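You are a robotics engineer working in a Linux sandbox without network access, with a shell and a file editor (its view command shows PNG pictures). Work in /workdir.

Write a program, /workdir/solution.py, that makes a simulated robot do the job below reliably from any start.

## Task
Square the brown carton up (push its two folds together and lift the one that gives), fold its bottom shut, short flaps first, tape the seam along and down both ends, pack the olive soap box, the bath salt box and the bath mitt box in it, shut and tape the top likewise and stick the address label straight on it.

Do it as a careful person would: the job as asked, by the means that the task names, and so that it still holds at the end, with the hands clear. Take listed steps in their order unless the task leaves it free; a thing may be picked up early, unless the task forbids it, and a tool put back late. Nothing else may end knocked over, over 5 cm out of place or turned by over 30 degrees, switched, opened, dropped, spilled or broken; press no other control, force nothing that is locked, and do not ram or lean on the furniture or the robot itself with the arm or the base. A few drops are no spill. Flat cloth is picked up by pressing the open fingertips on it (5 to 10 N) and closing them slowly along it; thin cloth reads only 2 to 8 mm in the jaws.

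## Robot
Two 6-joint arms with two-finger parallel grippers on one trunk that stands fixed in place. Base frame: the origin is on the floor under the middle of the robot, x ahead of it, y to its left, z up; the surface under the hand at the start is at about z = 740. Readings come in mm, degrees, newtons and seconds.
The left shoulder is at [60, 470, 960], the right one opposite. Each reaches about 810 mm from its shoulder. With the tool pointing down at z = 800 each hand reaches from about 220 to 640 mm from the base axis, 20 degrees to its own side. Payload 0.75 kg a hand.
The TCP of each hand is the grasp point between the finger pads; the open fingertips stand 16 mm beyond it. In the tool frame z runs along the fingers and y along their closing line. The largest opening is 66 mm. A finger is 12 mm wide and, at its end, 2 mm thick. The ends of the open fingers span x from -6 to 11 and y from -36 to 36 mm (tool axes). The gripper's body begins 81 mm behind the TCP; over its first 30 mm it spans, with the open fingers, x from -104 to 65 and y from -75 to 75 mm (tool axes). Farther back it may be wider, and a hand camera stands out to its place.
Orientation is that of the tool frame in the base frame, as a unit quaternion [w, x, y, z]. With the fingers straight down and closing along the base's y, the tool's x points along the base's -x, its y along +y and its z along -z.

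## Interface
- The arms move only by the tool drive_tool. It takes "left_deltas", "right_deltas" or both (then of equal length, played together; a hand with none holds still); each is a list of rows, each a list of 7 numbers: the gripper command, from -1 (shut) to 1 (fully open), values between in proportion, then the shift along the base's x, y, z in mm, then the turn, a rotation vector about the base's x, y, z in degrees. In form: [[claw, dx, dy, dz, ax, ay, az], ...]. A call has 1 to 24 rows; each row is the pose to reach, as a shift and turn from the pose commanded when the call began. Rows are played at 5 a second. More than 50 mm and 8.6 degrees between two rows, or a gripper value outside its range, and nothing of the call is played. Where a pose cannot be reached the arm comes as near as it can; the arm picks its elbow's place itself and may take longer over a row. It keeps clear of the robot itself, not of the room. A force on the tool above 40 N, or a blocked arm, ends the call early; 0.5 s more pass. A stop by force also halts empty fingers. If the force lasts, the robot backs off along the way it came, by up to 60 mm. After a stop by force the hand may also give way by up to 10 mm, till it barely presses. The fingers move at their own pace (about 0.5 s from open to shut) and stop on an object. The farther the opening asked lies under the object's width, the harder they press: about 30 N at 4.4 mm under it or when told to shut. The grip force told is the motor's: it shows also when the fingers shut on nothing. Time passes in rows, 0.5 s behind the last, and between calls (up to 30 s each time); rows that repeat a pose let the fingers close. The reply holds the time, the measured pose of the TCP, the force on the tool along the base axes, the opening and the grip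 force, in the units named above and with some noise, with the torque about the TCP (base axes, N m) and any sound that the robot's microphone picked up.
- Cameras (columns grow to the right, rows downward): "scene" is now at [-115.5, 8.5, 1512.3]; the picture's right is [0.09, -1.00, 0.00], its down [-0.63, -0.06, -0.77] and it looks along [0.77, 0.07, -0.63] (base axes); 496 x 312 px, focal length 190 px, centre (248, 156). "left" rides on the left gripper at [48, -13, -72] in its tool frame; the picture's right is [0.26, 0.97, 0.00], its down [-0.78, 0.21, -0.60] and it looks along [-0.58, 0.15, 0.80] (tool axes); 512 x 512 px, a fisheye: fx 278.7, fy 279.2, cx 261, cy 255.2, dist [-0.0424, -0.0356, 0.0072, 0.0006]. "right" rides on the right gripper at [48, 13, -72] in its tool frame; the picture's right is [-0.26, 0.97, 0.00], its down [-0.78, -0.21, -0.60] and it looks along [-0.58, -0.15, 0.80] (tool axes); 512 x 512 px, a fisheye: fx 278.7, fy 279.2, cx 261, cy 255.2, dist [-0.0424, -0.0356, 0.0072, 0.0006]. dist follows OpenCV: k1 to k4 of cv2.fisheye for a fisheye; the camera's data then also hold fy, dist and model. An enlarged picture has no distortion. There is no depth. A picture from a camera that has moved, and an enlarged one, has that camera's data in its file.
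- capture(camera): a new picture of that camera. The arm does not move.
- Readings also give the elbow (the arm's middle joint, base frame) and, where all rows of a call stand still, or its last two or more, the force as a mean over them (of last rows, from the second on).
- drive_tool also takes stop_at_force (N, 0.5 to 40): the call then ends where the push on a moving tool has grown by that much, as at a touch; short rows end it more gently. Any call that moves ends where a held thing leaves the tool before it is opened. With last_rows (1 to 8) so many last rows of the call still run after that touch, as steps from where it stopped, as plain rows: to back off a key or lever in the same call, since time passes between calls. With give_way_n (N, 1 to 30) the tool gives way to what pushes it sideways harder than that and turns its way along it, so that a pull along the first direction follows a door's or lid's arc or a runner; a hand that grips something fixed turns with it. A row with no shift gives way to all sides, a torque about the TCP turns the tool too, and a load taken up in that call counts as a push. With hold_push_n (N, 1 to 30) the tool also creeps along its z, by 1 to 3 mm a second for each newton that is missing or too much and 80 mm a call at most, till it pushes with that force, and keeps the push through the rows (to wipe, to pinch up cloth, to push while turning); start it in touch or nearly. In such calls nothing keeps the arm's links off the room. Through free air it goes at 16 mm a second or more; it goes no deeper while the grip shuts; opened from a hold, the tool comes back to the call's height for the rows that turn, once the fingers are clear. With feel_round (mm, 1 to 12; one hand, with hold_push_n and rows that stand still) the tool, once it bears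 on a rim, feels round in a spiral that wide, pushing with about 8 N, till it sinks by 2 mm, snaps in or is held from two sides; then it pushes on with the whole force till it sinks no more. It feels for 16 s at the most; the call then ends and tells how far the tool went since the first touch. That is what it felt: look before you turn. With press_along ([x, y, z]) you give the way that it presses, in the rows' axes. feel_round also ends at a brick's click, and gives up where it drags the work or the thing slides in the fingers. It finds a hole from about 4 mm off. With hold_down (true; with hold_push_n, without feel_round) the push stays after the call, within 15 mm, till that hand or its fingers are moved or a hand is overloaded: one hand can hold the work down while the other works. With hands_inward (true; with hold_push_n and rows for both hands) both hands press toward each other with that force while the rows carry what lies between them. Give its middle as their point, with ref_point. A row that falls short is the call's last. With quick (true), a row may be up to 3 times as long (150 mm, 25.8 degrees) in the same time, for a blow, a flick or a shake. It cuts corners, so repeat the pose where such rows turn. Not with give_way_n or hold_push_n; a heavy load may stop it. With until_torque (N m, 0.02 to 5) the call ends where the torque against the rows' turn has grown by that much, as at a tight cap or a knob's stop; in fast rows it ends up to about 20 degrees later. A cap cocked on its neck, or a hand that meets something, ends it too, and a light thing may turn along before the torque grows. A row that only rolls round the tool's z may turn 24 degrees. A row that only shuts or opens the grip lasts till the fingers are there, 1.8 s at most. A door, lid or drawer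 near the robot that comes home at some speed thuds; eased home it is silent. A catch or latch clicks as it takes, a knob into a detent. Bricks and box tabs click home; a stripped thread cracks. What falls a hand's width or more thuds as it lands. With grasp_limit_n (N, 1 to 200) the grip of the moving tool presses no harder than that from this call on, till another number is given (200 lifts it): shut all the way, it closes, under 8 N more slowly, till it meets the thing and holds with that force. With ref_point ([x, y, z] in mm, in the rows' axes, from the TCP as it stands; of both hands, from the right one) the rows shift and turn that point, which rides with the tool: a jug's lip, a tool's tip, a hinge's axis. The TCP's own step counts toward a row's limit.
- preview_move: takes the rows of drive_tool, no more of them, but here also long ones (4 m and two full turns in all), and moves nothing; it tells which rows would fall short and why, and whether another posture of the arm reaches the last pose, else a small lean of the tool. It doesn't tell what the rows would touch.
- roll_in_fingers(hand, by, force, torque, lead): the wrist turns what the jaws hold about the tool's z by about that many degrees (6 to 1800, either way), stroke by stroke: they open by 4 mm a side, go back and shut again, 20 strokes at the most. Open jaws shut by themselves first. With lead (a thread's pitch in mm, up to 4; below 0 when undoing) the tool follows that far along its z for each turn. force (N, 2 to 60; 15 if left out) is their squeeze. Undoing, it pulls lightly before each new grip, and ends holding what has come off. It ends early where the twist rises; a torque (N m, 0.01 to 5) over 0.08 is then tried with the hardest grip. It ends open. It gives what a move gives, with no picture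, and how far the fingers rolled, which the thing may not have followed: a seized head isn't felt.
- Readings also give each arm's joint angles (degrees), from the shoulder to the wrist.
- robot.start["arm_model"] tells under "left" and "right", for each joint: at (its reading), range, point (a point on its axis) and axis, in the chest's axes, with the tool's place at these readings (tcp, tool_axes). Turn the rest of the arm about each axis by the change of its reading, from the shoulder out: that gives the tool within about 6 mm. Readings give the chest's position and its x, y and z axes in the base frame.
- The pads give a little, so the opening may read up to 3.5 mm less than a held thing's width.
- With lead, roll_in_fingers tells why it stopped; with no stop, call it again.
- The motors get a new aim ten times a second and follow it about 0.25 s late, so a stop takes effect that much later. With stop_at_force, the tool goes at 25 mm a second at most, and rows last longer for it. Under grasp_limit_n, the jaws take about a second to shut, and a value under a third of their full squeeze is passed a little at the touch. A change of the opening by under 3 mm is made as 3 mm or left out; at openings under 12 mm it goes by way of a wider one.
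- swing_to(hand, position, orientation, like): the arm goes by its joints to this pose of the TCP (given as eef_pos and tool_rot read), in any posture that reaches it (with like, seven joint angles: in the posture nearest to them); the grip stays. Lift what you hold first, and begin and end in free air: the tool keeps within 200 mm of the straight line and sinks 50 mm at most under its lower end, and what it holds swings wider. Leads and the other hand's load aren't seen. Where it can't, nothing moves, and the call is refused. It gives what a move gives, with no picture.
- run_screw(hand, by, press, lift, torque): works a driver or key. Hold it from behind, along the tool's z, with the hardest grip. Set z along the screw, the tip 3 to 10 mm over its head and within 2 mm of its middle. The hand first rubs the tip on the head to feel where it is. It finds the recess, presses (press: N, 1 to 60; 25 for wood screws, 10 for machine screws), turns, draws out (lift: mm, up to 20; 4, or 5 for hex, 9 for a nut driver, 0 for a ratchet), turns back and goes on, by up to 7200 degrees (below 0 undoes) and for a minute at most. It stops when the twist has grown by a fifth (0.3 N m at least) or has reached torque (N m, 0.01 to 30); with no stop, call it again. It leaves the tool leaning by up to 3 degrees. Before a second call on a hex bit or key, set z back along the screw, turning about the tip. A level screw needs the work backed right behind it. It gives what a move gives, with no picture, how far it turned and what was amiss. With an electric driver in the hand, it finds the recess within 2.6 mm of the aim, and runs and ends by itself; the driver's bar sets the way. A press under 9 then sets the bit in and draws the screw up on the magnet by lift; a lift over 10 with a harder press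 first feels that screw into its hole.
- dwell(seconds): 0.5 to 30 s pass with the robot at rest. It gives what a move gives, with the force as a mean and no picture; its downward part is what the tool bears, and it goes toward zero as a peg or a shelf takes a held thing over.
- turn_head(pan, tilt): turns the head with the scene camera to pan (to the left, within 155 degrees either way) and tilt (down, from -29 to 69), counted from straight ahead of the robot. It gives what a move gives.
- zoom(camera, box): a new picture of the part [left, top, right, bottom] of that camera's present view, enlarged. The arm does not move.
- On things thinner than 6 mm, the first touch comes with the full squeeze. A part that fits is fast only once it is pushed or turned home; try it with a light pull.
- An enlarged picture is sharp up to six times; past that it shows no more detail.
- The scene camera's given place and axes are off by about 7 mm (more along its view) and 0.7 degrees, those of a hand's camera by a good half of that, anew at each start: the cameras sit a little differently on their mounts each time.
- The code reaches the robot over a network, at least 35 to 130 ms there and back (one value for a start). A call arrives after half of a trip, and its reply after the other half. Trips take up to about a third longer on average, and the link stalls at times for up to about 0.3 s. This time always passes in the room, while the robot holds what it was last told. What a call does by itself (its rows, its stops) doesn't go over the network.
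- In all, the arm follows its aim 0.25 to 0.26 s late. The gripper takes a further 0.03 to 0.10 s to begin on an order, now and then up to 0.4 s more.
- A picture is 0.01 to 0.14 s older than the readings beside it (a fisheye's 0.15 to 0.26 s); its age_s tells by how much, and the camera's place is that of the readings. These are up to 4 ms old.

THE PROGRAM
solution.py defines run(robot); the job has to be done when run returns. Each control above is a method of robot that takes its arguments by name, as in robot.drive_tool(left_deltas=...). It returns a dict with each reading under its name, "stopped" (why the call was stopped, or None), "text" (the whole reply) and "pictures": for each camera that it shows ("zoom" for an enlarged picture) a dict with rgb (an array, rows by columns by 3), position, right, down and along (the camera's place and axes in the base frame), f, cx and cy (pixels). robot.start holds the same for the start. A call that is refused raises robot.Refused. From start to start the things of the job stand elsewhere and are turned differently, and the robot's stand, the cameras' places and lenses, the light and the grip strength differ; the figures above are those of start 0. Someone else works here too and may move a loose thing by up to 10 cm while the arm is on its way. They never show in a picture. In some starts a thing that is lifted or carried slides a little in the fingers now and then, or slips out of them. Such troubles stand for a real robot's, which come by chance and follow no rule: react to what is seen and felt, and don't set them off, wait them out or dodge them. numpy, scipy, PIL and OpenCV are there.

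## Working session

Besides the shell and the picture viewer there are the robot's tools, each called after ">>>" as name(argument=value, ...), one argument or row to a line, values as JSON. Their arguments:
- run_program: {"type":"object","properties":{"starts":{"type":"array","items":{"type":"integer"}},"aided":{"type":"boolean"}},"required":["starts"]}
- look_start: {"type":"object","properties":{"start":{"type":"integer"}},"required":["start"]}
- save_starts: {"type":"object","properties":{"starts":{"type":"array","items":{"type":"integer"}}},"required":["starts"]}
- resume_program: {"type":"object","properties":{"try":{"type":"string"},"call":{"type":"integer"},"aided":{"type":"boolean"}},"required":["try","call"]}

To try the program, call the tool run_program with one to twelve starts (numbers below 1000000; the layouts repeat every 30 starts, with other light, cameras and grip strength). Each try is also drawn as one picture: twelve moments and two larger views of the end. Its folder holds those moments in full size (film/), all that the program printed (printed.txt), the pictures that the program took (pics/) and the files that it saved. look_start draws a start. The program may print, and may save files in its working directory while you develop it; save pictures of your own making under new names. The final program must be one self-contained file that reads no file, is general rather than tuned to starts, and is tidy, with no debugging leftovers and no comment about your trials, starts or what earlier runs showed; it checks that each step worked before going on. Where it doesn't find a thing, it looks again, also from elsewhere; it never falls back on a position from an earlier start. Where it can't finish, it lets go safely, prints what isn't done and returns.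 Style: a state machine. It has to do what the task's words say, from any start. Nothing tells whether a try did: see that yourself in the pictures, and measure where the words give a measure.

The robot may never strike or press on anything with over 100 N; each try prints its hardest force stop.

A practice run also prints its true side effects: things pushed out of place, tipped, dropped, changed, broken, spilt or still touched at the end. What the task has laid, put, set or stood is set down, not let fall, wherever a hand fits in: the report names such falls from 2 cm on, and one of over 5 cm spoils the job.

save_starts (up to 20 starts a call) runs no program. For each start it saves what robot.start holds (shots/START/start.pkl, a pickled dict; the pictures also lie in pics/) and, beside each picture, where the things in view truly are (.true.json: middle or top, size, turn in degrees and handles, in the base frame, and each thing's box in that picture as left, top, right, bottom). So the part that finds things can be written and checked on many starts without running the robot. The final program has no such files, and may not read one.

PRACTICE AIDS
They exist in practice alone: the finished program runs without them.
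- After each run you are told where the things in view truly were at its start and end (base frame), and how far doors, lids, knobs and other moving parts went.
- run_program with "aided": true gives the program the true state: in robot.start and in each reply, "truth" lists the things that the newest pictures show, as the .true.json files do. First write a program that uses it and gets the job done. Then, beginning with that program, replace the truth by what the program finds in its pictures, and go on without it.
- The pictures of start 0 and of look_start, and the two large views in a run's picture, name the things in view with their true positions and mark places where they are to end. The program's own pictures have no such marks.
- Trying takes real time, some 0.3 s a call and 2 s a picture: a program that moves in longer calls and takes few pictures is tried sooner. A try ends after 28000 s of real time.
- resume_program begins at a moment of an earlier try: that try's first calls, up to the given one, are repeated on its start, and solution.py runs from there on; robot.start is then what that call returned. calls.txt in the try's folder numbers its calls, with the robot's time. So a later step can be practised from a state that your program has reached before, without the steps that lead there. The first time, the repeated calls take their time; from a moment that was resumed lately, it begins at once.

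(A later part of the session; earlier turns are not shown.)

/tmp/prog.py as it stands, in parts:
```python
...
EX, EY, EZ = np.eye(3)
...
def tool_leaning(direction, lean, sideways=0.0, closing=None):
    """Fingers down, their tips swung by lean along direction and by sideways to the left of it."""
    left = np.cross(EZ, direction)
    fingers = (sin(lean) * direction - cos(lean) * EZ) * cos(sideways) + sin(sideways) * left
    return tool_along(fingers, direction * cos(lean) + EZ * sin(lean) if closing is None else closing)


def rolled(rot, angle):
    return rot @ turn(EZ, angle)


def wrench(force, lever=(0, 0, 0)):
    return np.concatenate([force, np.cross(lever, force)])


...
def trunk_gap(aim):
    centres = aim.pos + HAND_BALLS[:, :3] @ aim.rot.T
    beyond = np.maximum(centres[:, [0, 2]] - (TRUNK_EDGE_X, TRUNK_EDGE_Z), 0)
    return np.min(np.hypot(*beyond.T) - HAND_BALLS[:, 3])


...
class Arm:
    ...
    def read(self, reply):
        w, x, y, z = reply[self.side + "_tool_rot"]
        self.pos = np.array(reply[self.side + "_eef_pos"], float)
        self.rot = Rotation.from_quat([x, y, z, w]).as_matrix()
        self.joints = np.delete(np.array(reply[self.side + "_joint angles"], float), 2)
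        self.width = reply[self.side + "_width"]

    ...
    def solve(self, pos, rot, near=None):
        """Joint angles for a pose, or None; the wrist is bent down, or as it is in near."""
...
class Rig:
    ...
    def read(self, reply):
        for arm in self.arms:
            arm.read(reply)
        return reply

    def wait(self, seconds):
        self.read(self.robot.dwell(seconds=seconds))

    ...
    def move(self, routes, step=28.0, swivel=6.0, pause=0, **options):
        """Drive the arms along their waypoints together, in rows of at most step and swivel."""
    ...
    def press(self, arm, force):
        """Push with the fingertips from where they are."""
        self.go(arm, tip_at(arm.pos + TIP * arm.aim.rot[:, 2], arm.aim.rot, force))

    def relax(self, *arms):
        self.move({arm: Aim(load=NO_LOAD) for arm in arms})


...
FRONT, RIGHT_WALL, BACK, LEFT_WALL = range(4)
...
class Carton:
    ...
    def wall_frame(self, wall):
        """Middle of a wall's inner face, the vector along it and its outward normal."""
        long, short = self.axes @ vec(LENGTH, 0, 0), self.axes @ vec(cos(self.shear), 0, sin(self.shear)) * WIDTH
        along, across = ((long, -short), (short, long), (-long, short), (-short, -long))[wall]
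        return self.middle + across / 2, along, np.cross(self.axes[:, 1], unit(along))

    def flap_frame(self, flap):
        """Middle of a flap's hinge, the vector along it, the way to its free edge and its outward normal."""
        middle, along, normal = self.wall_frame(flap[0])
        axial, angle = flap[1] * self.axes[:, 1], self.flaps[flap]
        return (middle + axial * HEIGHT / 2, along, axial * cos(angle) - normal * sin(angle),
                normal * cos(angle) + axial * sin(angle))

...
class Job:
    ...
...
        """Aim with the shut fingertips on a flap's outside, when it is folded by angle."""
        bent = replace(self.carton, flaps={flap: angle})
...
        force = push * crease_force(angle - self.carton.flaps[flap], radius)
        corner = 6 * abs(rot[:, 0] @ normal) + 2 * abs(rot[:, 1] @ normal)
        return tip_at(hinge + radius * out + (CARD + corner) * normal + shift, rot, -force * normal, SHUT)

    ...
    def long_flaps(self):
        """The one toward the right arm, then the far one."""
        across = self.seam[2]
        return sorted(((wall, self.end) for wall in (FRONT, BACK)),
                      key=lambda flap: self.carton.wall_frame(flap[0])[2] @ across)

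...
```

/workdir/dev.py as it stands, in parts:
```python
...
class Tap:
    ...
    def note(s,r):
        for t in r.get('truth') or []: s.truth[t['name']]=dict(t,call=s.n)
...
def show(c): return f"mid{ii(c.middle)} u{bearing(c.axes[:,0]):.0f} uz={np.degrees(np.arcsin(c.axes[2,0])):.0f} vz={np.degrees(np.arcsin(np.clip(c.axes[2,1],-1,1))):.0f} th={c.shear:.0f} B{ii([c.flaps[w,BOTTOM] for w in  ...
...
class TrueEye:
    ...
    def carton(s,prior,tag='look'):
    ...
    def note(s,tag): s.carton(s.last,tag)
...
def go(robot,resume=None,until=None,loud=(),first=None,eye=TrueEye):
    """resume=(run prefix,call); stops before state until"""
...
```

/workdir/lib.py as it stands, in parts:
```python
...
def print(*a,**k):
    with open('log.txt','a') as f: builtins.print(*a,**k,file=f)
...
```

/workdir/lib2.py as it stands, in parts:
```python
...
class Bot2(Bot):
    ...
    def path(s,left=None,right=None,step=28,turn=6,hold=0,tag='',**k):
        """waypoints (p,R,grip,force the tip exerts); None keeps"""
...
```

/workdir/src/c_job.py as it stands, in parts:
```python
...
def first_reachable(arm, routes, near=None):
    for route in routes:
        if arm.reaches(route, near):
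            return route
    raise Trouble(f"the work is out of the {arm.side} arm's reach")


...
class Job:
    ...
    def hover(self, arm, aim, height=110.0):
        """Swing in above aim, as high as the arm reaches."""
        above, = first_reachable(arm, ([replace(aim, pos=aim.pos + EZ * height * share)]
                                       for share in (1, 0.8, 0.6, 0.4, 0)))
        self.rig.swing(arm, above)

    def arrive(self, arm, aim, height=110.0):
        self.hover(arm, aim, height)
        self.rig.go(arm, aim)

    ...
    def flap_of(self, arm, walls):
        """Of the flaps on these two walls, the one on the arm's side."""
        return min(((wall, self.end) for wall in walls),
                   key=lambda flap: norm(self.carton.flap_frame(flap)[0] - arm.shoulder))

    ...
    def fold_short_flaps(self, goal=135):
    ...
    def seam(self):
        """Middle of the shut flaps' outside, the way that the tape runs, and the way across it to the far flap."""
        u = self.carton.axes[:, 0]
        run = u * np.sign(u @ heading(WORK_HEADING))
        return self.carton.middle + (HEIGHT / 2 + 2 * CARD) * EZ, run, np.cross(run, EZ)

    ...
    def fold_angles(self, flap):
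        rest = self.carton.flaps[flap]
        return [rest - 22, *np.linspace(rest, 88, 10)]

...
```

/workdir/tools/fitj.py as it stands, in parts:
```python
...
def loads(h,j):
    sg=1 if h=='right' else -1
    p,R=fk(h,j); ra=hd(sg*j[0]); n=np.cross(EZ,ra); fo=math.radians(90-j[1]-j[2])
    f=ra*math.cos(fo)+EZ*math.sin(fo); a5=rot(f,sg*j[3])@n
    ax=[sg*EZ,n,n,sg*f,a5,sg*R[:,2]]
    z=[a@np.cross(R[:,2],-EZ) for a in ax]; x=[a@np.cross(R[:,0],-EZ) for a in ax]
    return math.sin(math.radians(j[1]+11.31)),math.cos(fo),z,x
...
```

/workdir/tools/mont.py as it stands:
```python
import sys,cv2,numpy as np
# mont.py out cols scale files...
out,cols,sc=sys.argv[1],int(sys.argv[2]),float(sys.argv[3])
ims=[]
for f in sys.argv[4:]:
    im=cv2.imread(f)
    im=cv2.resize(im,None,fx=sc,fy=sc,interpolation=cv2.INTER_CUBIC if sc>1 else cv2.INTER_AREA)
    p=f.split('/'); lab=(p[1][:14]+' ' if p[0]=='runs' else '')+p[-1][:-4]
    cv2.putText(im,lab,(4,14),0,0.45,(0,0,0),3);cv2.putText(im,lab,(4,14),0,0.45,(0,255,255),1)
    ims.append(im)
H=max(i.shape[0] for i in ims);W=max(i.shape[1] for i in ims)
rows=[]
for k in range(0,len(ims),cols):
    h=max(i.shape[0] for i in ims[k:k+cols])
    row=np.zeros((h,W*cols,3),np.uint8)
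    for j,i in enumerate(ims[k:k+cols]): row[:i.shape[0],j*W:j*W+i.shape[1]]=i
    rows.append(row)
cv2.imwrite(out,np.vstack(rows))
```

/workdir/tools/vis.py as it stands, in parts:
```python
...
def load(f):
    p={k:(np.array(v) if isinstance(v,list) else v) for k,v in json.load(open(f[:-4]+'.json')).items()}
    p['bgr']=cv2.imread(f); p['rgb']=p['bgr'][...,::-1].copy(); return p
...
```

```bash
cd /workdir && cat src/c_job.py dev.py solution.py
```

```text
# ---------------------------------------------------------------- the job

PARKED = {LEFT: vec(250, 650, 1100), RIGHT: vec(250, -650, 1100)}
SPRING_BACK, OVER_SQUARE = 54.0, 138.0
CREASE_TORQUE = 350.0
STRADDLE = 34.0


def first_reachable(arm, routes, near=None):
    for route in routes:
        if arm.reaches(route, near):
            return route
    raise Trouble(f"the work is out of the {arm.side} arm's reach")


def crease_force(bend, radius):
    return CREASE_TORQUE / radius * float(np.clip(bend / SPRING_BACK, 0, 1))


def between(start, end, share, height=0.0):
    """Turn and new middle of a carton on its way from start to end."""
    return (turn_by(share * turn_between(start.axes, end.axes)),
            start.middle + share * (end.middle - start.middle) + height * EZ)


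class Job:
    """The state machine: each state is a method that does one step and names the next."""

    def __init__(self, robot, eye=None):
        self.rig = Rig(robot)
        self.left, self.right = self.rig.arms
        self.eye = eye or Eye(robot)
        self.carton = None
        self.end = BOTTOM
        self.state = "survey"

    def step(self):
        self.state = getattr(self, self.state)()

    # ------------------------------------------------------------ moves that several states use

    def park(self, *arms):
        for arm in arms:
            self.rig.swing(arm, Aim(PARKED[arm.side], tool(0, 0), load=NO_LOAD))

    def hover(self, arm, aim, height=110.0):
        """Swing in above aim, as high as the arm reaches."""
        above, = first_reachable(arm, ([replace(aim, pos=aim.pos + EZ * height * share)]
                                       for share in (1, 0.8, 0.6, 0.4, 0)))
        self.rig.swing(arm, above)

    def arrive(self, arm, aim, height=110.0):
        self.hover(arm, aim, height)
        self.rig.go(arm, aim)

    def touch_down(self, arm, point, rot):
        """Lower the shut fingertips onto a level face at point; returns the height that they read there."""
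        self.rig.go(arm, tip_at(point + 8 * EZ, rot))
        for depth in (2.5, 5, 7.5, 10, 12.5):
            self.rig.go(arm, tip_at(point - depth * EZ, rot), step=4, pause=1)
            if arm.tip[2] - (point[2] - depth) > 2.5:
                return arm.tip[2]
        raise Trouble("the fingers found no surface")

    # ------------------------------------------------------------ squaring up

    def survey(self):
        self.park(self.left, self.right)
        self.eye.survey()
        self.carton = self.eye.flat_carton()
        return "slide_flat"

    def slide_flat(self):
        """Draw the flat carton to where both hands can work on it."""
        rig, carton, goal = self.rig, self.carton, self.eye.flat_place()
        if norm(goal.middle - carton.middle) < 22 and norm(turn_between(carton.axes, goal.axes)) < 7:
            return "raise_flap"
        routes = {}
        for arm, along in ((self.left, -35), (self.right, 175)):
            spot = carton.point(along, 0, 8)
            path = [middle + spin @ (spot - carton.middle)
                    for spin, middle in (between(carton, goal, share) for share in np.linspace(0, 1, 6))]
            toward = bearing(path[3] - arm.shoulder)
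            routes[arm] = first_reachable(arm, ([tip_at(p, tool(toward, tilt), grip=SHUT) for p in path]
                                                for tilt in (12, 22, 32, 42, 52)))
        for arm, route in routes.items():
            self.arrive(arm, replace(route[0], pos=route[0].pos + 12 * EZ))
            drop = self.touch_down(arm, route[0].pos + TIP * route[0].rot[:, 2], route[0].rot) - TABLE - 11.5
            pull = 3 * unit(route[-1].pos - route[0].pos)
            routes[arm] = [replace(aim, pos=aim.pos + drop * EZ, load=wrench(min(i, 1) * pull - 7 * EZ))
                           for i, aim in enumerate(route)]
        rig.move(routes, step=8, pause=2)
        rig.relax(*rig.arms)
        rig.move({arm: Aim(arm.pos + 70 * EZ) for arm in rig.arms})
        self.park(*rig.arms)
        self.carton = self.eye.carton(goal)
        return "slide_flat"

    def raise_flap(self):
        """Hold the carton down and bend its upper bottom flap up, to bare the lower one."""
        rig, left, right, carton = self.rig, self.left, self.right, self.carton
        u, v, _ = carton.axes.T
        hold, = first_reachable(right, ([tip_at(spot, tool(bearing(spot - right.shoulder) + 25, tilt), grip=SHUT)]
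                                        for spot in (carton.point(along, 5, 20) for along in (80, 110, 140))
                                        for tilt in (35, 42, 48, 54)))
        self.arrive(right, hold)
        self.touch_down(right, hold.pos + TIP * hold.rot[:, 2] - 11.5 * EZ, hold.rot)
        rig.press(right, -20 * EZ)

        hinge = carton.point(60, -HEIGHT / 2, 0)
        beside = hinge - (FLAP + 14) * v - CARD * EZ
        rot = first_reachable(left, ([tip_at(beside, tool(bearing(v) + aside, tilt, 90))]
                                     for tilt in (44, 38, 32, 26) for aside in (0, -15)))[0].rot
        self.arrive(left, tip_at(beside + 18 * EZ, rot, grip=SHUT))
        hinge[2] = self.touch_down(left, beside + 1.4 * EZ, rot) - 1.4
        rig.go(left, tip_at(hinge - (FLAP + 12) * v + 8 * EZ, rot), step=4)
        rig.settle(left, tolerance=1.5)
        rig.go(left, tip_at(hinge - (FLAP - 6) * v + 8 * EZ, rot), tip_at(hinge - (FLAP - 6) * v + 8 * EZ, rot, 3 * v),
               tip_at(hinge - (FLAP - 6) * v + 3.6 * EZ, rot, 3 * v), step=3)
        hinge += v * ((left.tip - hinge) @ v + FLAP - 1)

        def arc(angle, radius, inward, onward):
            out, on = sin(angle) * EZ - cos(angle) * v, sin(angle) * v + cos(angle) * EZ
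            return tip_at(hinge + 5.6 * EZ + radius * out, rot, onward * on - inward * out)

        rig.go(left, *(arc(a, FLAP - 5, 4, min(4, a / 4)) for a in (6, 15, 25, 35, 45, 60, 75, 90)), step=4)
        rig.go(left, *(arc(a, FLAP - 9, 0, 0) for a in (75, 60, 45, 30)), step=7)
        rig.go(left, arc(25, FLAP + 16, 0, 0))
        rig.relax(right)
        rig.move({right: Aim(right.aim.pos + 90 * EZ), left: Aim(left.aim.pos + 60 * EZ)})
        self.carton = self.eye.carton(replace(carton, flaps={**carton.flaps, BACK_BOTTOM: -41.0}))
        return "open_carton"

    def shear(self, goal, hold=0):
        """Pin the front flap, push the right fold toward the left one and lift it, till the walls stand at goal."""
        rig, left, right, carton = self.rig, self.left, self.right, self.carton
        u, v, _ = carton.axes.T
        flat = carton.shear < 10
        spot = carton.point(62 if flat else 5, -HEIGHT / 2 - FLAP + 11, 1.4)
        before, *_ = first_reachable(left, ([tip_at(spot - 24 * v + 22 * EZ, rot, grip=SHUT), tip_at(spot, rot)]
                                            for tilt in (46, 42, 38) for aside in (0, -12)
                                            for rot in [tool(bearing(v) + aside, tilt, 90)]))
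        self.arrive(left, before)
        self.touch_down(left, spot, before.rot)
        rig.press(left, -18 * EZ)

        hinge = carton.point(LENGTH / 2, -34 if flat else -20, 0)

        def arc(angle, radius, inward=0.0, onward=0.0):
            out, on = cos(angle) * u + sin(angle) * EZ, cos(angle) * EZ - sin(angle) * u
            toward = np.interp(angle, (10, 90), (bearing(-u), bearing(hinge - right.shoulder) + 15))
            rot = tool(toward, np.interp(angle, (10, 60, 140), (12, 35, 55)), 90)
            return tip_at(hinge + radius * out, rot, onward * on - inward * out, SHUT)

        def lift(angle):
            radius, inward, onward = (np.interp(angle, (30, 70), ends) for ends in ((WIDTH, WIDTH - 12), (6, 0), (2, 3)))
            return arc(angle - np.interp(angle, (0, 60), (0, 2)), radius, inward, onward)

        if flat:
            start = arc(0, WIDTH + 14)
            self.arrive(right, replace(start, pos=start.pos + 10 * EZ))
            hinge[2] = self.touch_down(right, hinge + (WIDTH + 14) * u - CARD * EZ, start.rot) + CARD
            rig.go(right, arc(0.4, WIDTH + 12), step=4)
            rig.settle(right)
            rig.go(right, arc(0.4, WIDTH), arc(0.4, WIDTH, 6), step=4)
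            hinge += u * np.clip((right.tip - hinge) @ u - WIDTH - 2, -10, 10)
        else:
            self.arrive(right, arc(carton.shear - 8, WIDTH + 24 if carton.shear < 60 else WIDTH - 12))
            rig.go(right, lift(carton.shear - 6), step=8)
        rig.go(right, *(lift(a) for a in np.linspace(carton.shear, goal, 12)[1:]), step=7, pause=2)
        if hold:
            rig.wait(hold)
        self.eye.note("pushed")
        rest = goal - SPRING_BACK
        rig.go(right, *(arc(a, WIDTH - 10) for a in np.linspace(goal, rest - 14, 6)[1:]), arc(rest - 14, WIDTH + 25), step=14)
        rig.relax(left)
        rig.go(left, tip_at(spot + 6 * EZ, before.rot), before)
        rig.move({right: Aim(right.aim.pos + 70 * EZ), left: Aim(left.aim.pos + 60 * EZ - 10 * v)})
        self.park(right)
        self.carton = self.eye.carton(replace(carton, shear=rest))

    def open_carton(self):
        self.shear(98)
        return "make_room"

    def carry_by_flap(self, goal, lift):
        """Take the carton by its back bottom flap and set it down as goal."""
        rig, left, carton = self.rig, self.left, self.carton
        hinge, along, out, normal = carton.flap_frame(BACK_BOTTOM)
        u = carton.axes[:, 0]
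        hinge = hinge + u * ((carton.middle - hinge) @ u)

        def route(splay, aside):
            rot = tool_along(-out * cos(splay) + u * sin(splay), normal)
            point = hinge + 45 * out - aside * u

            def carried(share, height):
                spin, middle = between(carton, goal, share, height)
                return Aim(middle + spin @ (point - carton.middle), spin @ rot, SHUT)

            return [Aim(point - 55 * rot[:, 2], rot, jaws(46), NO_LOAD), Aim(point),
                    *(carried(share, lift) for share in np.linspace(0, 1, 7)), carried(1, 8), carried(1, -2)]

        before, grasp, *carried = first_reachable(left, (route(splay, aside) for aside in (0, 25, 50)
                                                         for splay in (15, 8, 25, 0, 35)))
        self.arrive(left, before, 70)
        rig.go(left, grasp, step=14)
        rig.grip(left, SHUT)
        if not 0.8 < left.width < 8:
            raise Trouble("the flap is not between the fingers")
        rig.go(left, *carried[:-2], step=18, swivel=5)
        self.eye.note("carried")
        rig.go(left, *carried[-2:], step=6)
        rig.grip(left, jaws(30))
        rig.shift(left, -55 * left.aim.rot[:, 2], step=14)

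    def make_room(self):
        goal = replace(self.carton, origin=self.eye.squaring_place(), axes=turn(EZ, -90))
        if norm(goal.origin - self.carton.origin) > 15:
            self.carry_by_flap(goal, 25)
            self.rig.shift(self.left, 40 * EZ)
            self.park(self.left)
            self.carton = self.eye.carton(goal)
        return "square"

    def square(self):
        self.shear(OVER_SQUARE, hold=28)
        return "stand_up"

    def stand_up(self):
        goal = self.carton.standing(self.eye.work_spot(), WORK_HEADING, bottom_up=True)
        self.carry_by_flap(goal, 45)
        self.park(self.left)
        self.carton = self.eye.carton(goal)
        return "fold_short_flaps"

    # ------------------------------------------------------------ shutting

    def flap_of(self, arm, walls):
        """Of the flaps on these two walls, the one on the arm's side."""
        return min(((wall, self.end) for wall in walls),
                   key=lambda flap: norm(self.carton.flap_frame(flap)[0] - arm.shoulder))

    def on_flap(self, flap, angle, radius, rot, push=1.0, shift=0.0):
        """Aim with the shut fingertips on a flap's outside, when it is folded by angle."""
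        bent = replace(self.carton, flaps={flap: angle})
        hinge, _, out, normal = bent.flap_frame(flap)
        force = push * crease_force(angle - self.carton.flaps[flap], radius)
        corner = 6 * abs(rot[:, 0] @ normal) + 2 * abs(rot[:, 1] @ normal)
        return tip_at(hinge + radius * out + (CARD + corner) * normal + shift, rot, -force * normal, SHUT)

    def fold_short_flaps(self, goal=135):
        rig, routes = self.rig, {}
        for arm in rig.arms:
            flap = self.flap_of(arm, (LEFT_WALL, RIGHT_WALL))
            hinge, _, _, _ = self.carton.flap_frame(flap)
            inward = -self.carton.wall_frame(flap[0])[2]
            aside = np.sign(np.cross(EZ, inward) @ (hinge - arm.shoulder))
            roll = 0 if tool_leaning(inward, 0)[:, 0] @ self.carton.axes[:, 2] < 0 else 180
            start = self.carton.flaps[flap] - 20

            def route(sideways):
                def pose(angle, push):
                    rot = tool_leaning(inward, np.interp(angle, (30, 90), (32, 20)),
                                       aside * sideways * np.interp(angle, (30, 110), (1, 0.4)))
                    return self.on_flap(flap, angle, 44, rolled(rot, roll), push)
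                return [pose(a, 1) for a in np.linspace(start, goal, 12)] + [pose(a, 0) for a in np.linspace(goal, 25, 6)[1:]]

            routes[arm] = first_reachable(arm, (route(sideways) for sideways in (0, 8, 16, 24, 32)))
        for arm, route in routes.items():
            self.hover(arm, route[0], 70)
        rig.move({arm: route[0] for arm, route in routes.items()})
        rig.move({arm: route[1:12] for arm, route in routes.items()}, step=7, pause=3)
        self.eye.note("folded")
        rig.move({arm: route[12:] for arm, route in routes.items()}, step=12)
        rig.move({arm: Aim(arm.aim.pos - 60 * arm.aim.rot[:, 2]) for arm in rig.arms})
        self.park(*rig.arms)
        self.carton = self.eye.carton(self.carton)
        return "fold_near_flap"

    @property
    def seam(self):
        """Middle of the shut flaps' outside, the way that the tape runs, and the way across it to the far flap."""
        u = self.carton.axes[:, 0]
        run = u * np.sign(u @ heading(WORK_HEADING))
        return self.carton.middle + (HEIGHT / 2 + 2 * CARD) * EZ, run, np.cross(run, EZ)

    def long_flaps(self):
        """The one toward the right arm, then the far one."""
        across = self.seam[2]
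        return sorted(((wall, self.end) for wall in (FRONT, BACK)),
                      key=lambda flap: self.carton.wall_frame(flap[0])[2] @ across)

    def fold_angles(self, flap):
        rest = self.carton.flaps[flap]
        return [rest - 22, *np.linspace(rest, 88, 10)]

    def fold_near_flap(self):
        """The left hand keeps both short flaps down while the right one folds a long flap over them."""
        rig, left, right = self.rig, self.left, self.right
        top, run, across = self.seam
        near, far = self.long_flaps()
        rim = top - 2 * CARD * EZ + 22 * across

        def holding(lean):
            rot = rolled(tool_leaning(-run, lean), 180)
            low = rim - (42 - OPENING / 2 * cos(lean)) * run - (7 + OPENING / 2 * sin(lean)) * EZ
            return [tip_at(low + 100 * EZ, rot, grip=OPEN), tip_at(low + 45 * EZ, rot), tip_at(low, rot, -9 * EZ)]

        hold = first_reachable(left, (holding(lean) for lean in (14, 18, 22, 26)))
        fold = first_reachable(right, ([self.on_flap(near, a, 42, rolled(tool_leaning(across, 55, sideways), -90), shift=10 * run)
                                        for a in self.fold_angles(near)] for sideways in (15, 8, 0)))
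        self.hover(left, hold[0], 30)
        rig.go(left, *hold[:2])
        rig.settle(left, tolerance=1.5)
        rig.go(left, hold[2], step=9)
        self.eye.note("held")
        self.arrive(right, fold[0], 70)
        brace = [replace(hold[2], load=wrench(-9 * EZ - 0.6 * (aim.load[:3] @ across) * across)) for aim in fold]
        rig.move({right: fold[1:], left: brace[1:]}, step=7, pause=1)
        self.eye.note("near")
        rig.press(right, -18 * EZ)
        rig.go(left, *hold[1::-1], step=14)
        self.carton = self.eye.carton(replace(self.carton, flaps={**self.carton.flaps, near: 88.0}))
        return "fold_far_flap"

    def fold_far_flap(self):
        """The left hand folds the last flap, and ends with a finger on either side of the seam."""
        rig, left, right = self.rig, self.left, self.right
        _, run, across = self.seam
        near, far = self.long_flaps()

        def straddling(angle, rot):
            hinge, _, out, normal = replace(self.carton, flaps={far: angle}).flap_frame(far)
            force = crease_force(angle - self.carton.flaps[far], 55)
            finger = hinge + 55 * out + CARD * normal - 15 * min(sin(angle), 0) * across + 4 * EZ
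            return tip_at(finger - STRADDLE / 2 * across + 38 * run, rot, -force * normal - min(force, 2) * out, jaws(STRADDLE))

        fold = first_reachable(left, ([straddling(a, tool_leaning(-run, lean, closing=across)) for a in self.fold_angles(far)]
                                      for lean in (45, 52)))
        rig.go(left, replace(fold[0], pos=fold[0].pos + 60 * EZ), fold[0], swivel=8)
        pressing = right.aim
        brace = [replace(pressing, load=pressing.load - wrench(0.5 * (aim.load[:3] @ across) * across)) for aim in fold]
        rig.move({left: fold[1:], right: brace[1:]}, step=7, pause=1)
        self.eye.note("far")
        rig.press(left, -18 * EZ)
        rig.go(right, Aim(right.aim.pos + 12 * EZ, load=NO_LOAD), Aim(right.aim.pos + 40 * EZ - 50 * across))
        self.park(right)
        self.carton = self.eye.carton(replace(self.carton, flaps={**self.carton.flaps, far: 88.0}))
        return "take_gun"

    def take_gun(self):
        return None
"""dev harness: builds the program from src/, logs, saves the job at each state, resumes"""
import sys,os,glob,pickle,types,builtins,traceback,re
import numpy as np
np.set_printoptions(precision=1,suppress=True,linewidth=200)
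def source(): return ''.join(open(f).read() for f in sorted(glob.glob('/workdir/src/[a-z]_*.py')))
M=types.ModuleType('prog'); sys.modules['prog']=M
open('/tmp/prog.py','w').write(source()); exec(compile(source(),'/tmp/prog.py','exec'),M.__dict__)
from prog import *
def log(*a):
    with open('log.txt','a') as f: builtins.print(*a,file=f)
M.print=log
def ii(v): return '('+','.join(str(int(round(x))) for x in v)+')'
class Tap:
    live=None
    def __init__(s,robot): Tap.live=robot; s.n=0; s.truth={}; s.loud=False; s.rig=None; s.note(robot.start)
    @property
    def start(s): return Tap.live.start
    @property
    def Refused(s): return Tap.live.Refused
    def note(s,r):
        for t in r.get('truth') or []: s.truth[t['name']]=dict(t,call=s.n)
    def __getattr__(s,name):
        if name.startswith('__'): raise AttributeError(name)
        def f(**k):
            r=getattr(Tap.live,name)(**k); s.n+=1; s.note(r); s.last=r if 'left_eef_pos' in r else None
            x=' | '.join(l[:200] for l in r['text'].split('\n') if l and not l.startswith(('stops so far','time_s','left_','right_','chest','head pan','left joints allow','right joints allow')))
            if name in('drive_tool','swing_to','dwell') and (s.loud or x):
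                o=f'[{s.n}] {name[:5]}'
                for a in s.rig.arms:
                    if a.side+'_deltas' in k or k.get('hand')==a.side:
                        p=np.array(r[a.side+'_eef_pos']); o+=f" {a.side[0].upper()} p{ii(p)} e{np.round(p-a.aim.pos,1)} F{ii(r[a.side+'_force'])} w{r[a.side+'_width']:.1f}"
                log(o,x)
            return r
        return f
NAMES={FRONT:'front',RIGHT_WALL:'right',BACK:'back',LEFT_WALL:'left'}
def true_carton(tap,prior):
    T={k[13:]:t for k,t in tap.truth.items() if k.startswith('brown carton') and t['call']==tap.n}
    c=replace(prior,flaps=dict(prior.flaps))
    for w in ('left wall','right wall'):
        if w in T: c.shear=T[w]['now']
    if 'back wall' in T: c.shear=180-T['back wall']['now']
    obs=[]
    for w,n in NAMES.items():
        k=n+' wall' if w else ''
        if k in T: obs.append((w,None,np.array(T[k]['centre'],float)))
        for e,m in ((BOTTOM,'bottom'),(TOP,'top')):
            t=T.get(f'{n} {m} flap')
            if t: c.flaps[w,e]=t['now']; obs.append((w,e,np.array(t['centre'],float)))
    def mk(x): return replace(c,origin=prior.origin+x[:3],axes=turn_by(x[3:])@prior.axes)
    def res(x):
        d=mk(x); o=[x*1e-3]
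        for w,e,p in obs:
            if e is None: m,a,n=d.wall_frame(w); o.append(m+n*CARD/2-p)
            else: h,a,out,n=d.flap_frame((w,e)); o.append(h+out*FLAP/2+n*CARD/2-p)
        return np.concatenate(o)
    r=least_squares(res,np.zeros(6),loss='soft_l1',f_scale=1.5); d=mk(r.x); d.err=np.abs(r.fun).max(); d.seen=len(obs); return d
def show(c): return f"mid{ii(c.middle)} u{bearing(c.axes[:,0]):.0f} uz={np.degrees(np.arcsin(c.axes[2,0])):.0f} vz={np.degrees(np.arcsin(np.clip(c.axes[2,1],-1,1))):.0f} th={c.shear:.0f} B{ii([c.flaps[w,BOTTOM] for w in range(4)])} T{ii([c.flaps[w,TOP] for w in range(4)])}"
def proj(p,X):
    d=np.asarray(X,float)-p['position']; x,y,z=d@p['right'],d@p['down'],d@p['along']
    return np.stack([p['cx']+p['f']*x/z,p['cy']+p['f']*y/z],-1)
class TrueEye:
    def __init__(s,tap): s.tap=tap; s.last=None
    def survey(s):
        s.tap.turn_head(pan=0,tilt=50); s.cam={k:v for k,v in s.tap.capture(camera='scene')['pictures']['scene'].items() if k!='rgb'}
    def zoom(s,X,half=250):
        c=proj(s.cam,X); h=half*s.cam['f']/((np.asarray(X)-s.cam['position'])@s.cam['along']); v=h*312/496
        c=np.clip(c,[h,v],[496-h,312-v])
        return s.tap.zoom(camera='scene',box=[int(c[0]-h),int(c[1]-v),int(c[0]+h),int(c[1]+v)])['pictures']['zoom']
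    def flat_carton(s):
        T=s.tap.truth; yaw=T['brown carton inside']['yaw']
        c=vec(*T['brown carton']['centre']) if 'brown carton' in T else vec(*T['brown carton back wall']['centre'])-140*heading(yaw)
        s.last=Carton(vec(*c[:2],TABLE+CARD),turn(EZ,yaw)); return s.last
    def carton(s,prior,tag='look'):
        s.zoom(prior.middle,300); c=true_carton(s.tap,prior)
        if c.seen<3: s.zoom(prior.middle+40*EZ,130); d=true_carton(s.tap,c); c=d if d.seen>2 else c
        if 1: log(f'  {tag}[{s.tap.n}]',show(c),f'err {c.err:.0f} n{c.seen}')
        if tag=='look':
            k=int(np.argmax(np.abs(prior.axes[2]))); up=np.sign(prior.axes[2,k])*EZ
            ax=np.cross(c.axes[:,k],up); m=c.middle
            if norm(ax)>1e-9: c.axes=turn(ax,np.degrees(np.arcsin(min(1,norm(ax)))))@c.axes
            c.origin=c.origin+m-c.middle; c.origin[2]=prior.origin[2]; s.last=c
        return c
    def note(s,tag): s.carton(s.last,tag)
    def lane(s):
        T=s.tap.truth; g=T['red tape gun']; gy=(vec(*g['centre'])+turn(EZ,g['yaw'])@vec(32,8,0))[1]+53
        def edge(t):
            k=np.linspace(-.5,.5,9); P=np.array([vec(*t['centre'])+i*t['size'][0]*heading(t['yaw'])+j*t['size'][1]*heading(t['yaw']+90) for i in k for j in k])
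            P=P[(P[:,0]>335)&(P[:,0]<595)]; return P[:,1].min() if len(P) else 999
        by=min(edge(t) for k,t in T.items() if k.endswith(' box'))
        return gy,edge(T['gift board']) if 'gift board' in T else by-25,by
    def flat_place(s):
        gy,bd,by=s.lane(); y=min(gy+50+240,bd-12-100); y=max(y,(gy+bd)/2+70 if bd-gy<400 else y)
        return Carton(vec(465,y,TABLE+CARD),turn(EZ,-90))
    def squaring_place(s):
        gy,bd,by=s.lane(); y=np.clip(0,gy+215,by-232) if by-gy>447 else by-232
        return vec(465,y,TABLE+CARD)
    def work_spot(s): return vec(385,max(-20,s.lane()[0]+135),TABLE)
def go(robot,resume=None,until=None,loud=(),first=None,eye=TrueEye):
    """resume=(run prefix,call); stops before state until"""
    if resume:
        Tap.live=robot; saves=pickle.load(open(glob.glob(f'/workdir/runs/{resume[0]}*/state.pkl')[0],'rb'))
        saves={k:v for k,v in saves.items() if k<=resume[1]}; job=pickle.loads(saves[resume[1]]); tap=job.rig.robot
        if first: job.state=first
    else:
        saves={}; tap=Tap(robot); job=Job(tap,eye(tap) if eye else None); tap.rig=job.rig
    try:
        while True:
            saves[tap.n]=pickle.dumps(job); pickle.dump(saves,open('state.pkl','wb')); log(f'== {job.state} @{tap.n}')
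            if job.state is None or job.state==until: break
            tap.loud=job.state in loud or loud=='all'; job.step()
    except Exception as e:
        log('!!',repr(e),[f'{f.name}:{f.lineno}' for f in traceback.extract_tb(e.__traceback__)][2:])
    return job
import sys; sys.path.insert(0,'/workdir')
from dev import *
import prog
prog.CREASE_TORQUE=130.
def short(s,goals,hold):
    rig,routes=s.rig,{}
    for arm,goal in zip(rig.arms,goals):
        flap=s.flap_of(arm,(LEFT_WALL,RIGHT_WALL)); hinge=s.carton.flap_frame(flap)[0]; inward=-s.carton.wall_frame(flap[0])[2]
        aside=np.sign(np.cross(EZ,inward)@(hinge-arm.shoulder)); roll=0 if tool_leaning(inward,0)[:,0]@s.carton.axes[:,2]<0 else 180
        def route(sw):
            def pose(a,push): return s.on_flap(flap,a,44,rolled(tool_leaning(inward,np.interp(a,(30,90),(32,22)),aside*sw*np.interp(a,(30,110),(1,.4))),roll),push)
            return [pose(a,1) for a in np.linspace(-20,goal,12)]+[pose(a,0) for a in np.linspace(goal,25,6)[1:]]
        routes[arm]=first_reachable(arm,(route(w) for w in (0,8,16,24,32)))
    for arm,r in routes.items(): s.hover(arm,r[0],70)
    rig.move({a:r[0] for a,r in routes.items()}); rig.move({a:r[1:12] for a,r in routes.items()},step=8,pause=1); s.eye.note('folded')
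    rig.wait(hold); s.eye.note('held')
    rig.move({a:r[12:] for a,r in routes.items()},step=12); rig.move({a:Aim(a.aim.pos-60*a.aim.rot[:,2]) for a in rig.arms})
    s.carton=s.eye.carton(s.carton)
def run(robot):
    s=go(robot,resume=('040',107),until='fold_short_flaps'); rig=s.rig; rig.robot.loud=True
    short(s,(119,125),25)
    top,run_,across=s.seam; near,far=s.long_flaps(); routes={}
    for arm,flap,rot in ((s.left,far,tool_leaning(-across,30,45)),(s.right,near,tool_leaning(across,50,10))):
        rest=s.carton.flaps[flap]
        routes[arm]=[s.on_flap(flap,a,50,rot) for a in (rest-22,rest,rest+20 if rest<-20 else 2,0 if rest<-20 else 8,15,30,45,60)]
        log(arm.reaches(routes[arm])); s.hover(arm,routes[arm][0],70)
    for i in (0,3,4,5,6,7):
        rig.move({a:r[max(i-2,0) if i==3 else i:i+1] for a,r in routes.items()},step=28 if i==0 else 6)
        if i>3: s.eye.note(str(i))
```

```bash
cd /workdir && cat tools/drysol.py tools/dry2.py tools/last.sh && sed -i 's/(s.right,near,tool_leaning(across,50,10))/(s.right,near,rolled(tool_leaning(across,55,15),-90))/' solution.py && python3 tools/drysol.py 2>&1 | tail -30
```

```text
"""dry-run solution.py offline"""
import sys,os; sys.argv=sys.argv[:1]; exec(open('/workdir/tools/dry2.py').read())
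open('log.txt','w').close()
TrueEye.carton=DryEye.carton; TrueEye.note=DryEye.note
st=pickle.load(open('/workdir/shots/3/start.pkl','rb')); st['truth']=json.load(open('/workdir/shots/3/all.json'))
G={}; exec(open('/workdir/solution.py').read(),G)
try: G['run'](Fake(st))
finally: print(''.join(l for l in open('log.txt') if not l.startswith('[')))
"""kinematic dry run of the src/ program over starts: dry2.py start.. (U=state to stop at, V=1 to print the log)"""
import sys,os,pickle,glob,json; sys.path.insert(0,'/workdir')
os.makedirs('/tmp/dry',exist_ok=True); os.chdir('/tmp/dry')
from dev import *
import dev
class Fake:
    class Refused(Exception): pass
    def __init__(s,st): s.start=st; s.rig=None
    def __getattr__(s,n):
        def f(**k):
            for key in ('left_deltas','right_deltas'):
                p=np.zeros(7)
                for r in k.get(key,[]):
                    if norm(np.array(r[1:4])-p[1:4])>50 or norm(turn_between(turn_by(p[4:]),turn_by(r[4:])))>8.6: log('!! ROW TOO LONG',key,np.round(np.array(r)-p,1))
                    p=np.array(r)
            r=dict(s.start,text='',stopped=None,truth=[]); r['pictures']=dict(s.start['pictures'],zoom=s.start['pictures']['scene']); return r
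        return f
orig=Arm.read
def read(a,reply):
    if a.aim is None: return orig(a,reply)
    a.pos,a.rot,a.joints=a.aim.pos,a.aim.rot,a.planned; a.width=(a.aim.grip+1)*33 if a.aim.grip>-1 else getattr(a,'dry_width',3.0)
    a.worst=min(getattr(a,'worst',99),np.minimum(a.planned-JOINT_LOW,JOINT_HIGH-a.planned).min())
Arm.read=read
def td(j,arm,point,rot): j.rig.go(arm,tip_at(point,rot)); return point[2]
Job.touch_down=td
class DryEye(TrueEye):
    def carton(s,prior,tag=''): return prior
    def note(s,tag): pass
for st_no in map(int,sys.argv[1:]):
    open('log.txt','w').close()
    st=pickle.load(open(f'/workdir/shots/{st_no}/start.pkl','rb')); st['truth']=json.load(open(f'/workdir/shots/{st_no}/all.json'))
    job=go(Fake(st),eye=DryEye,until=os.environ.get('U'))
    L=open('log.txt').read().strip().split('\n')
    if os.environ.get('V'): print('\n'.join(L))
    else: print(st_no,[l for l in L if l.startswith('==')][-1],*[l[:200] for l in L if l.startswith('!!')][:3])
#!/bin/bash
# last.sh cols scale [pattern] : print log + montage of newest run
R=$(ls -dt runs/*/ | head -1); R=${R%/}; rm -f v/a.png
echo $R; cut -c1-${W:-220} $R/log.txt | tail -${N:-60}
F=$(ls $R/pics/*.png 2>/dev/null| grep -v '/000_' | grep -E "${3:-zoom|left|right}")
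[ -n "$F" ] && python3 tools/mont.py v/a.png ${1:-3} ${2:-1} $F
== fold_short_flaps @107
True
False
```

```bash
cd /workdir && cat > /tmp/dbg.py <<'E'
import sys; sys.path.insert(0,'/workdir')
from dev import *
saves=pickle.load(open(glob.glob('/workdir/runs/040*/state.pkl')[0],'rb')); s=pickle.loads(saves[107])
print(show(s.carton)); top,run_,across=s.seam; near,far=s.long_flaps(); print(top,run_,across,near,far)
rest=s.carton.flaps[near]
for rot in (rolled(tool_leaning(across,55,15),-90),tool_leaning(across,50,10),rolled(tool_leaning(across,45,15),-90),rolled(tool_leaning(across,45,0),-90),rolled(tool_leaning(across,45,-15),-90)):
  for a in (rest-22,rest,0,30,60):
    aim=s.on_flap(near,a,50,rot); print(round(a),aim.pos,s.right.solve(aim.pos,aim.rot),round(trunk_gap(aim)))
  print()
E
python3 /tmp/dbg.py
```

```text
mid(381,-18,858) u-50 uz=0 vz=-90 th=92 B(0,0,-41,0) T(1,0,0,0)
[381.3 -18.  913. ] [-0.6  0.8 -0. ] [ 0.8  0.6 -0. ] (0, -1) (2, -1)
-22 [301.6 -93.4 957.9] None 138
0 [316.6 -80.9 964.9] [  55.8    0.6  127.2  156.4    4.5 -147.4] 150
0 [316.6 -80.9 964.9] [  55.8    0.6  127.2  156.4    4.5 -147.4] 150
30 [338.5 -62.7 960.4] [  54.5    5.5  121.7  140.5    4.6 -132.3] 156
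60 [353.  -50.5 945.5] [  53.7   10.2  118.7  145.1    6.3 -137.4] 152

-22 [303.4 -90.2 960.3] [ 59.7  -1.3 126.9 -53.7   6.6 156.2] 117
0 [317.6 -78.3 966.1] [ 58.6   1.  122.7 -37.7   7.2 139.4] 129
0 [317.6 -78.3 966.1] [ 58.6   1.  122.7 -37.7   7.2 139.4] 129
30 [337.8 -61.4 961.9] [ 57.1   5.6 117.7 -28.6   7.  129.4] 137
60 [353.1 -48.6 945.6] [ 56.2  10.4 114.6 -31.1   5.  131.4] 135

-22 [302.7 -92.6 959.8] [ 55.6  -1.4 124.8  20.5  10.4  -9.1] 152
0 [317.4 -80.3 966.9] [ 54.7   1.  120.2  19.9  12.7  -9. ] 165
0 [317.4 -80.3 966.9] [ 54.7   1.  120.2  19.9  12.7  -9. ] 165
30 [339.1 -62.1 963. ] [ 53.5   6.  114.6  22.4  13.7 -12.2] 171
60 [354.7 -49.1 946.7] [ 52.8  10.8 111.4  27.6  12.4 -17.9] 167

-22 [299.9 -89.5 960.3] [ 65.6   0.6 121.1 -49.1  24.   65.3] 143
0 [314.7 -77.1 967.3] [ 64.2   2.9 116.7 -44.4  24.6  59.4] 155
0 [314.7 -77.1 967.3] [ 64.2   2.9 116.7 -44.4  24.6  59.4] 155
30 [336.5 -58.9 963.1] [ 62.3   7.6 111.3 -41.7  24.   55.4] 161
60 [352.  -46.  946.7] [ 61.2  12.3 108.3 -43.1  22.1  56.4] 155

-22 [297.4 -86.2 959.8] [ 73.5   6.5 114.6 -58.4  44.2  78.5] 132
0 [312.1 -73.9 966.9] [ 71.8   8.5 110.3 -56.4  44.2  74.6] 144
0 [312.1 -73.9 966.9] [ 71.8   8.5 110.3 -56.4  44.2  74.6] 144
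30 [333.8 -55.8 963. ] [ 69.6  12.9 104.9 -55.4  43.2  71.8] 150
60 [349.4 -42.7 946.7] [ 68.2  17.3 101.8 -56.5  41.5  72.3] 144
```

```bash
cd /workdir && sed -i 's/rolled(tool_leaning(across,55,15),-90)/rolled(tool_leaning(across,45,0),-90)/' solution.py && python3 tools/drysol.py 2>&1 | tail -30
```

```text
== fold_short_flaps @107
True
True
```

>>> resume_program(
  try="040_start3",
  call=107,
  aided=true,
)

```text
start 3: the program ran to its end; ended at 251 s after 22 calls; force stops 0; side effects: parcel front bottom is still touched; parcel back bottom is still touched; picture: runs/043_start3/film.png
truly, at the start (base frame, mm): olive soap box middle [395.0, 375.0, 776.0], turned -132.0 degrees; brown carton inside top [439.0, 23.0, 813.0], turned -89.0 degrees; bath salt box middle [426.0, 293.0, 781.0], turned -132.0 degrees; bath mitt box middle [507.0, 267.0, 779.0], turned -132.0 degrees; address label middle [475.0, -552.0, 815.0], turned -69.0 degrees; brown carton back bottom flap middle [400.0, -118.0, 751.0], turned to 0.0 degrees (shut 90.0, open 0.0); brown carton back wall middle [484.0, -116.0, 751.0], turned to 178.0 degrees (shut 90.0, open 0.0); brown carton front bottom flap middle [397.0, 22.0, 742.0], turned to 0.0 degrees (shut 90.0, open 0.0); brown carton left bottom flap middle [400.0, 52.0, 748.0], turned to 0.0 degrees (shut 90.0, open 0.0); brown carton left wall middle [480.0, 54.0, 748.0], turned to 2.0 degrees (shut 90.0, open 0.0); brown carton back top flap middle [568.0, -114.0, 751.0], turned to 0.0 degrees (shut 90.0, open 0.0); red tape gun middle [432.0, -338.0, 769.0], turned -8.0 degrees; gift board middle [439.0, 308.0, 744.0], turned -132.0 degrees; brown carton front top flap middle [565.0,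 26.0, 742.0], turned to 0.0 degrees (shut 90.0, open 0.0); brown carton left top flap middle [560.0, 56.0, 748.0], turned to 0.0 degrees (shut 90.0, open 0.0)
truly, at the end (base frame, mm): brown carton middle [368.0, -59.0, 859.0], turned -41.0 degrees; olive soap box middle [395.0, 375.0, 776.0], turned -132.0 degrees; brown carton inside top [415.0, -5.0, 901.0], turned -41.0 degrees; bath salt box middle [426.0, 293.0, 781.0], turned -132.0 degrees; bath mitt box middle [507.0, 267.0, 779.0], turned -132.0 degrees; address label middle [475.0, -552.0, 815.0], turned -69.0 degrees; brown carton front bottom flap middle [371.0, -55.0, 942.0], turned to 7.1 degrees (shut 90.0, open 0.0); brown carton back bottom flap middle [459.0, 45.0, 942.0], turned to 9.1 degrees (shut 90.0, open 0.0); brown carton left bottom flap middle [364.0, 40.0, 916.0], turned to 68.7 degrees (shut 90.0, open 0.0); brown carton back wall middle [463.0, 49.0, 859.0], turned to 90.4 degrees (shut 90.0, open 0.0); brown carton right bottom flap middle [467.0, -49.0, 914.0], turned to 72.8 degrees (shut 90.0, open 0.0); brown carton left wall middle [339.0, 62.0, 859.0], turned to 89.6 degrees (shut 90.0, open 0.0); brown carton front top flap middle [366.0, -61.0, 775.0], turned to -5.1 degrees (shut 90.0, open 0.0); brown carton right wall middle [493.0, -71.0, 859.0], turned to 89.6 degrees (shut 90.0, open 0.0); brown carton back top flap middle [460.0, 46.0, 775.0], turned to 6.3 degrees (shut 90.0, open 0.0); brown carton left top flap middle [339.0, 62.0, 779.0], turned to 0.0 degrees (shut 90.0, open 0.0)
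truly, parts that move: brown carton back bottom flap turns from 90 (shut) to 0 (open) degrees: 0 at the start, -71.9 to 9.1 on the way, 9.1 at the end; brown carton back wall turns from 90 (shut) to 0 (open) degrees: 178 at the start, 45 to 178 on the way, 90.4 at the end; brown carton front bottom flap turns from 90 (shut) to 0 (open) degrees: 0 at the start, -0.1 to 7.2 on the way, 7.1 at the end; brown carton left bottom flap turns from 90 (shut) to 0 (open) degrees: 0 at the start, 0 to 114.5 on the way, 68.7 at the end; brown carton left wall turns from 90 (shut) to 0 (open) degrees: 2 at the start, 2 to 135 on the way, 89.6 at the end; brown carton back top flap turns from 90 (shut) to 0 (open) degrees: 0 at the start, -0.5 to 6.3 on the way, 6.3 at the end; brown carton front top flap turns from 90 (shut) to 0 (open) degrees: 0 at the start, -5.1 to 1.4 on the way, -5.1 at the end; brown carton left top flap turns from 90 (shut) to 0 (open) degrees: 0 at the start, 0 to 0 on the way, 0 at the end
```

```bash
cd /workdir && tools/last.sh 3 1
```

```text
runs/043_start3
== fold_short_flaps @107
[108] swing L p(298,81,1029) e[-0.2  1.2  0.2] F(0,-1,4) w30.4 
[109] swing R p(463,-114,1016) e[-1.9  2.2  1. ] F(-14,-8,-5) w0.0 
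[110] drive L p(298,80,960) e[-0.2 -0.2  1.1] F(1,-2,3) w0.0 R p(464,-115,958) e[-1.   0.7 -0.9] F(17,10,1) w0.0 
[111] drive L p(339,32,904) e[-1.4 -0.9  0.6] F(2,-4,6) w0.0 R p(424,-72,901) e[ 0.8 -1.5  0.9] F(0,3,5) w0.0 
  folded[112] mid(383,-19,859) u-49 uz=0 vz=-90 th=90 B(0,114,-42,108) T(1,0,0,0) err 6 n11
[113] dwell 
  held[114] mid(384,-19,859) u-49 uz=0 vz=-90 th=90 B(0,121,-42,114) T(1,0,0,0) err 6 n11
[115] drive L p(322,55,961) e[ 0.6  0.2 -0.6] F(5,-9,0) w0.0 R p(442,-91,962) e[ 0.2 -0.3  0.4] F(-13,-8,-3) w0.0 
[116] drive L p(300,78,1012) e[-0.1 -0.1 -0.5] F(6,-7,1) w0.0 R p(462,-114,1013) e[-0.5 -0.   0.6] F(-13,-8,-4) w0.0 
  look[117] mid(384,-18,859) u-49 uz=-0 vz=-90 th=90 B(0,72,-42,68) T(1,0,0,0) err 6 n11
True
[118] swing L p(471,72,1002) e[0.5 1.1 0.2] F(-8,5,0) w0.0 
True
[119] swing R p(302,-89,1030) e[ 0.3  0.1 -0.7] F(3,8,0) w0.0 
[120] drive L p(472,72,933) e[1.5 0.7 1.6] F(3,0,4) w0.0 R p(301,-89,962) e[-0.6  0.5  1.8] F(0,0,4) w0.0 
[121] drive L p(440,45,964) e[ 0.1  0.5 -2.3] F(11,-4,0) w0.0 R p(321,-73,967) e[-1.2 -1.1 -0.5] F(-6,-8,0) w0.0 
[122] drive L p(435,40,964) e[ 4.7  3.6 -2.3] F(12,-4,0) w0.0 R p(325,-67,967) e[-2.8  0.  -0.7] F(-6,-9,0) w0.0 
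  4[123] mid(389,-17,860) u-44 uz=-0 vz=-90 th=90 B(7,72,8,68) T(1,0,0,0) err 5 n11
[124] drive L p(442,46,962) e[22.1 18.2 -0.9] F(15,2,0) w0.0 R p(331,-60,959) e[-7.1 -1.2 -4.5] F(-13,-15,2) w0.0 
  5[125] mid(398,-12,859) u-43 uz=-0 vz=-90 th=90 B(7,72,9,68) T(0,0,0,0) err 5 n11
[126] drive L p(452,52,963) e[40.4 31.7  5.8] F(10,12,10) w0.0 R p(339,-54,946) e[-8.2 -4.  -8.6] F(-17,-22,2) w0.0 
  6[127] mid(409,-7,859) u-41 uz=-0 vz=-90 th=90 B(7,73,9,68) T(-3,0,4,0) err 5 n11
[128] drive L p(459,55,963) e[54.6 41.1 15.1] F(12,14,16) w0.0 R p(344,-52,934) e[ -9.8  -6.4 -12.8] F(-18,-25,4) w0.0 
  7[129] mid(416,-5,859) u-41 uz=-0 vz=-90 th=90 B(7,73,9,69) T(-5,0,6,0) err 5 n11
```

```bash
cd /workdir
python3 - <<'E'
s=open('src/c_job.py').read()
a=s.index('    def fold_short_flaps(self'); b=s.index('    @property\n    def seam')
s=s[:a]+'''    def fold_short_flaps(self):
        """The right hand creases its flap till it stays down; the left one stays on its own and holds the carton."""
        rig, left, right, routes = self.rig, self.left, self.right, {}
        across = self.seam[2]
        for arm, goal, radius, leans, shift in ((left, 118, 38, (40, 45), 28), (right, 139, 46, (32, 18), 0)):
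            flap = self.flap_of(arm, (LEFT_WALL, RIGHT_WALL))
            hinge = self.carton.flap_frame(flap)[0]
            inward = -self.carton.wall_frame(flap[0])[2]
            aside = np.sign(np.cross(EZ, inward) @ (hinge - arm.shoulder))
            roll = 0 if tool_leaning(inward, 0)[:, 0] @ self.carton.axes[:, 2] < 0 else 180

            def route(sideways):
                def pose(angle, push):
                    rot = tool_leaning(inward, np.interp(angle, (30, 90), leans),
                                       aside * sideways * np.interp(angle, (30, 110), (1, 0.4)))
                    return self.on_flap(flap, angle, radius, rolled(rot, roll), push,
                                        shift * across * np.interp(angle, (45, 90), (0, 1)))
                return ([pose(a, 1) for a in np.linspace(self.carton.flaps[flap] - 20, goal, 12)]
                        + [pose(a, 0) for a in np.linspace(goal, 40, 6)[1:]])

            routes[arm] = first_reachable(arm, (route(sideways) for sideways in (0, 8, 16, 24, 32)))
        for arm, route in routes.items():
            self.hover(arm, route[0], 70)
        rig.move({arm: route[0] for arm, route in routes.items()})
        rig.move({arm: route[1:11] for arm, route in routes.items()}, step=7)
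        rig.move({left: replace(routes[left][11], load=wrench(-12 * EZ)), right: routes[right][11]}, step=4, pause=2)
        self.eye.note("folded")
        rig.wait(28)
        self.eye.note("held")
        rig.go(right, *routes[right][12:], step=12)
        rig.shift(right, -60 * right.aim.rot[:, 2])
        self.carton = self.eye.carton(self.carton)
        return "fold_near_flap"

'''+s[b:]
a=s.index('    def fold_angles(self'); b=s.index('    def fold_far_flap')
s=s[:a]+'''    def fold_angles(self, flap):
        rest = self.carton.flaps[flap]
        return [rest - 22, *np.linspace(rest, 88, 10)]

    def fold_near_flap(self):
        """The right hand folds a long flap over the short ones and keeps it down."""
        rig, left, right = self.rig, self.left, self.right
        top, run, across = self.seam
        near, far = self.long_flaps()
        fold = first_reachable(right, ([self.on_flap(near, a, np.interp(a, (0, 60), (60, 36)), rolled(tool_leaning(across, 45, sideways), -90),
                                                     shift=20 * run) for a in self.fold_angles(near)] for sideways in (0, -10, 10)))
        self.arrive(right, fold[0], 70)
        rig.go(right, *fold[1:], step=6, pause=1)
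        self.eye.note("near")
        rig.press(right, -14 * EZ)
        rig.relax(left)
        rig.shift(left, 15 * EZ - 60 * left.aim.rot[:, 2], step=14)
        self.carton = self.eye.carton(replace(self.carton, flaps={**self.carton.flaps, near: 88.0}))
        return "fold_far_flap"

'''+s[b:]
s=s.replace('CREASE_TORQUE = 350.0','CREASE_TORQUE = 150.0')
s=s.replace("        rig.go(left, replace(fold[0], pos=fold[0].pos + 60 * EZ), fold[0], swivel=8)\n","        rig.shift(left, 50 * EZ)\n        self.arrive(left, fold[0], 80)\n")
open('src/c_job.py','w').write(s)
E
cat > solution.py <<'E'
import sys; sys.path.insert(0,'/workdir')
from dev import *
def run(robot):
    go(robot,resume=('040',107),until='take_gun',loud='all')
E
python3 tools/drysol.py 2>&1 | tail
```

```text
== fold_short_flaps @107
== fold_near_flap @115
== fold_far_flap @121
== take_gun @129
```

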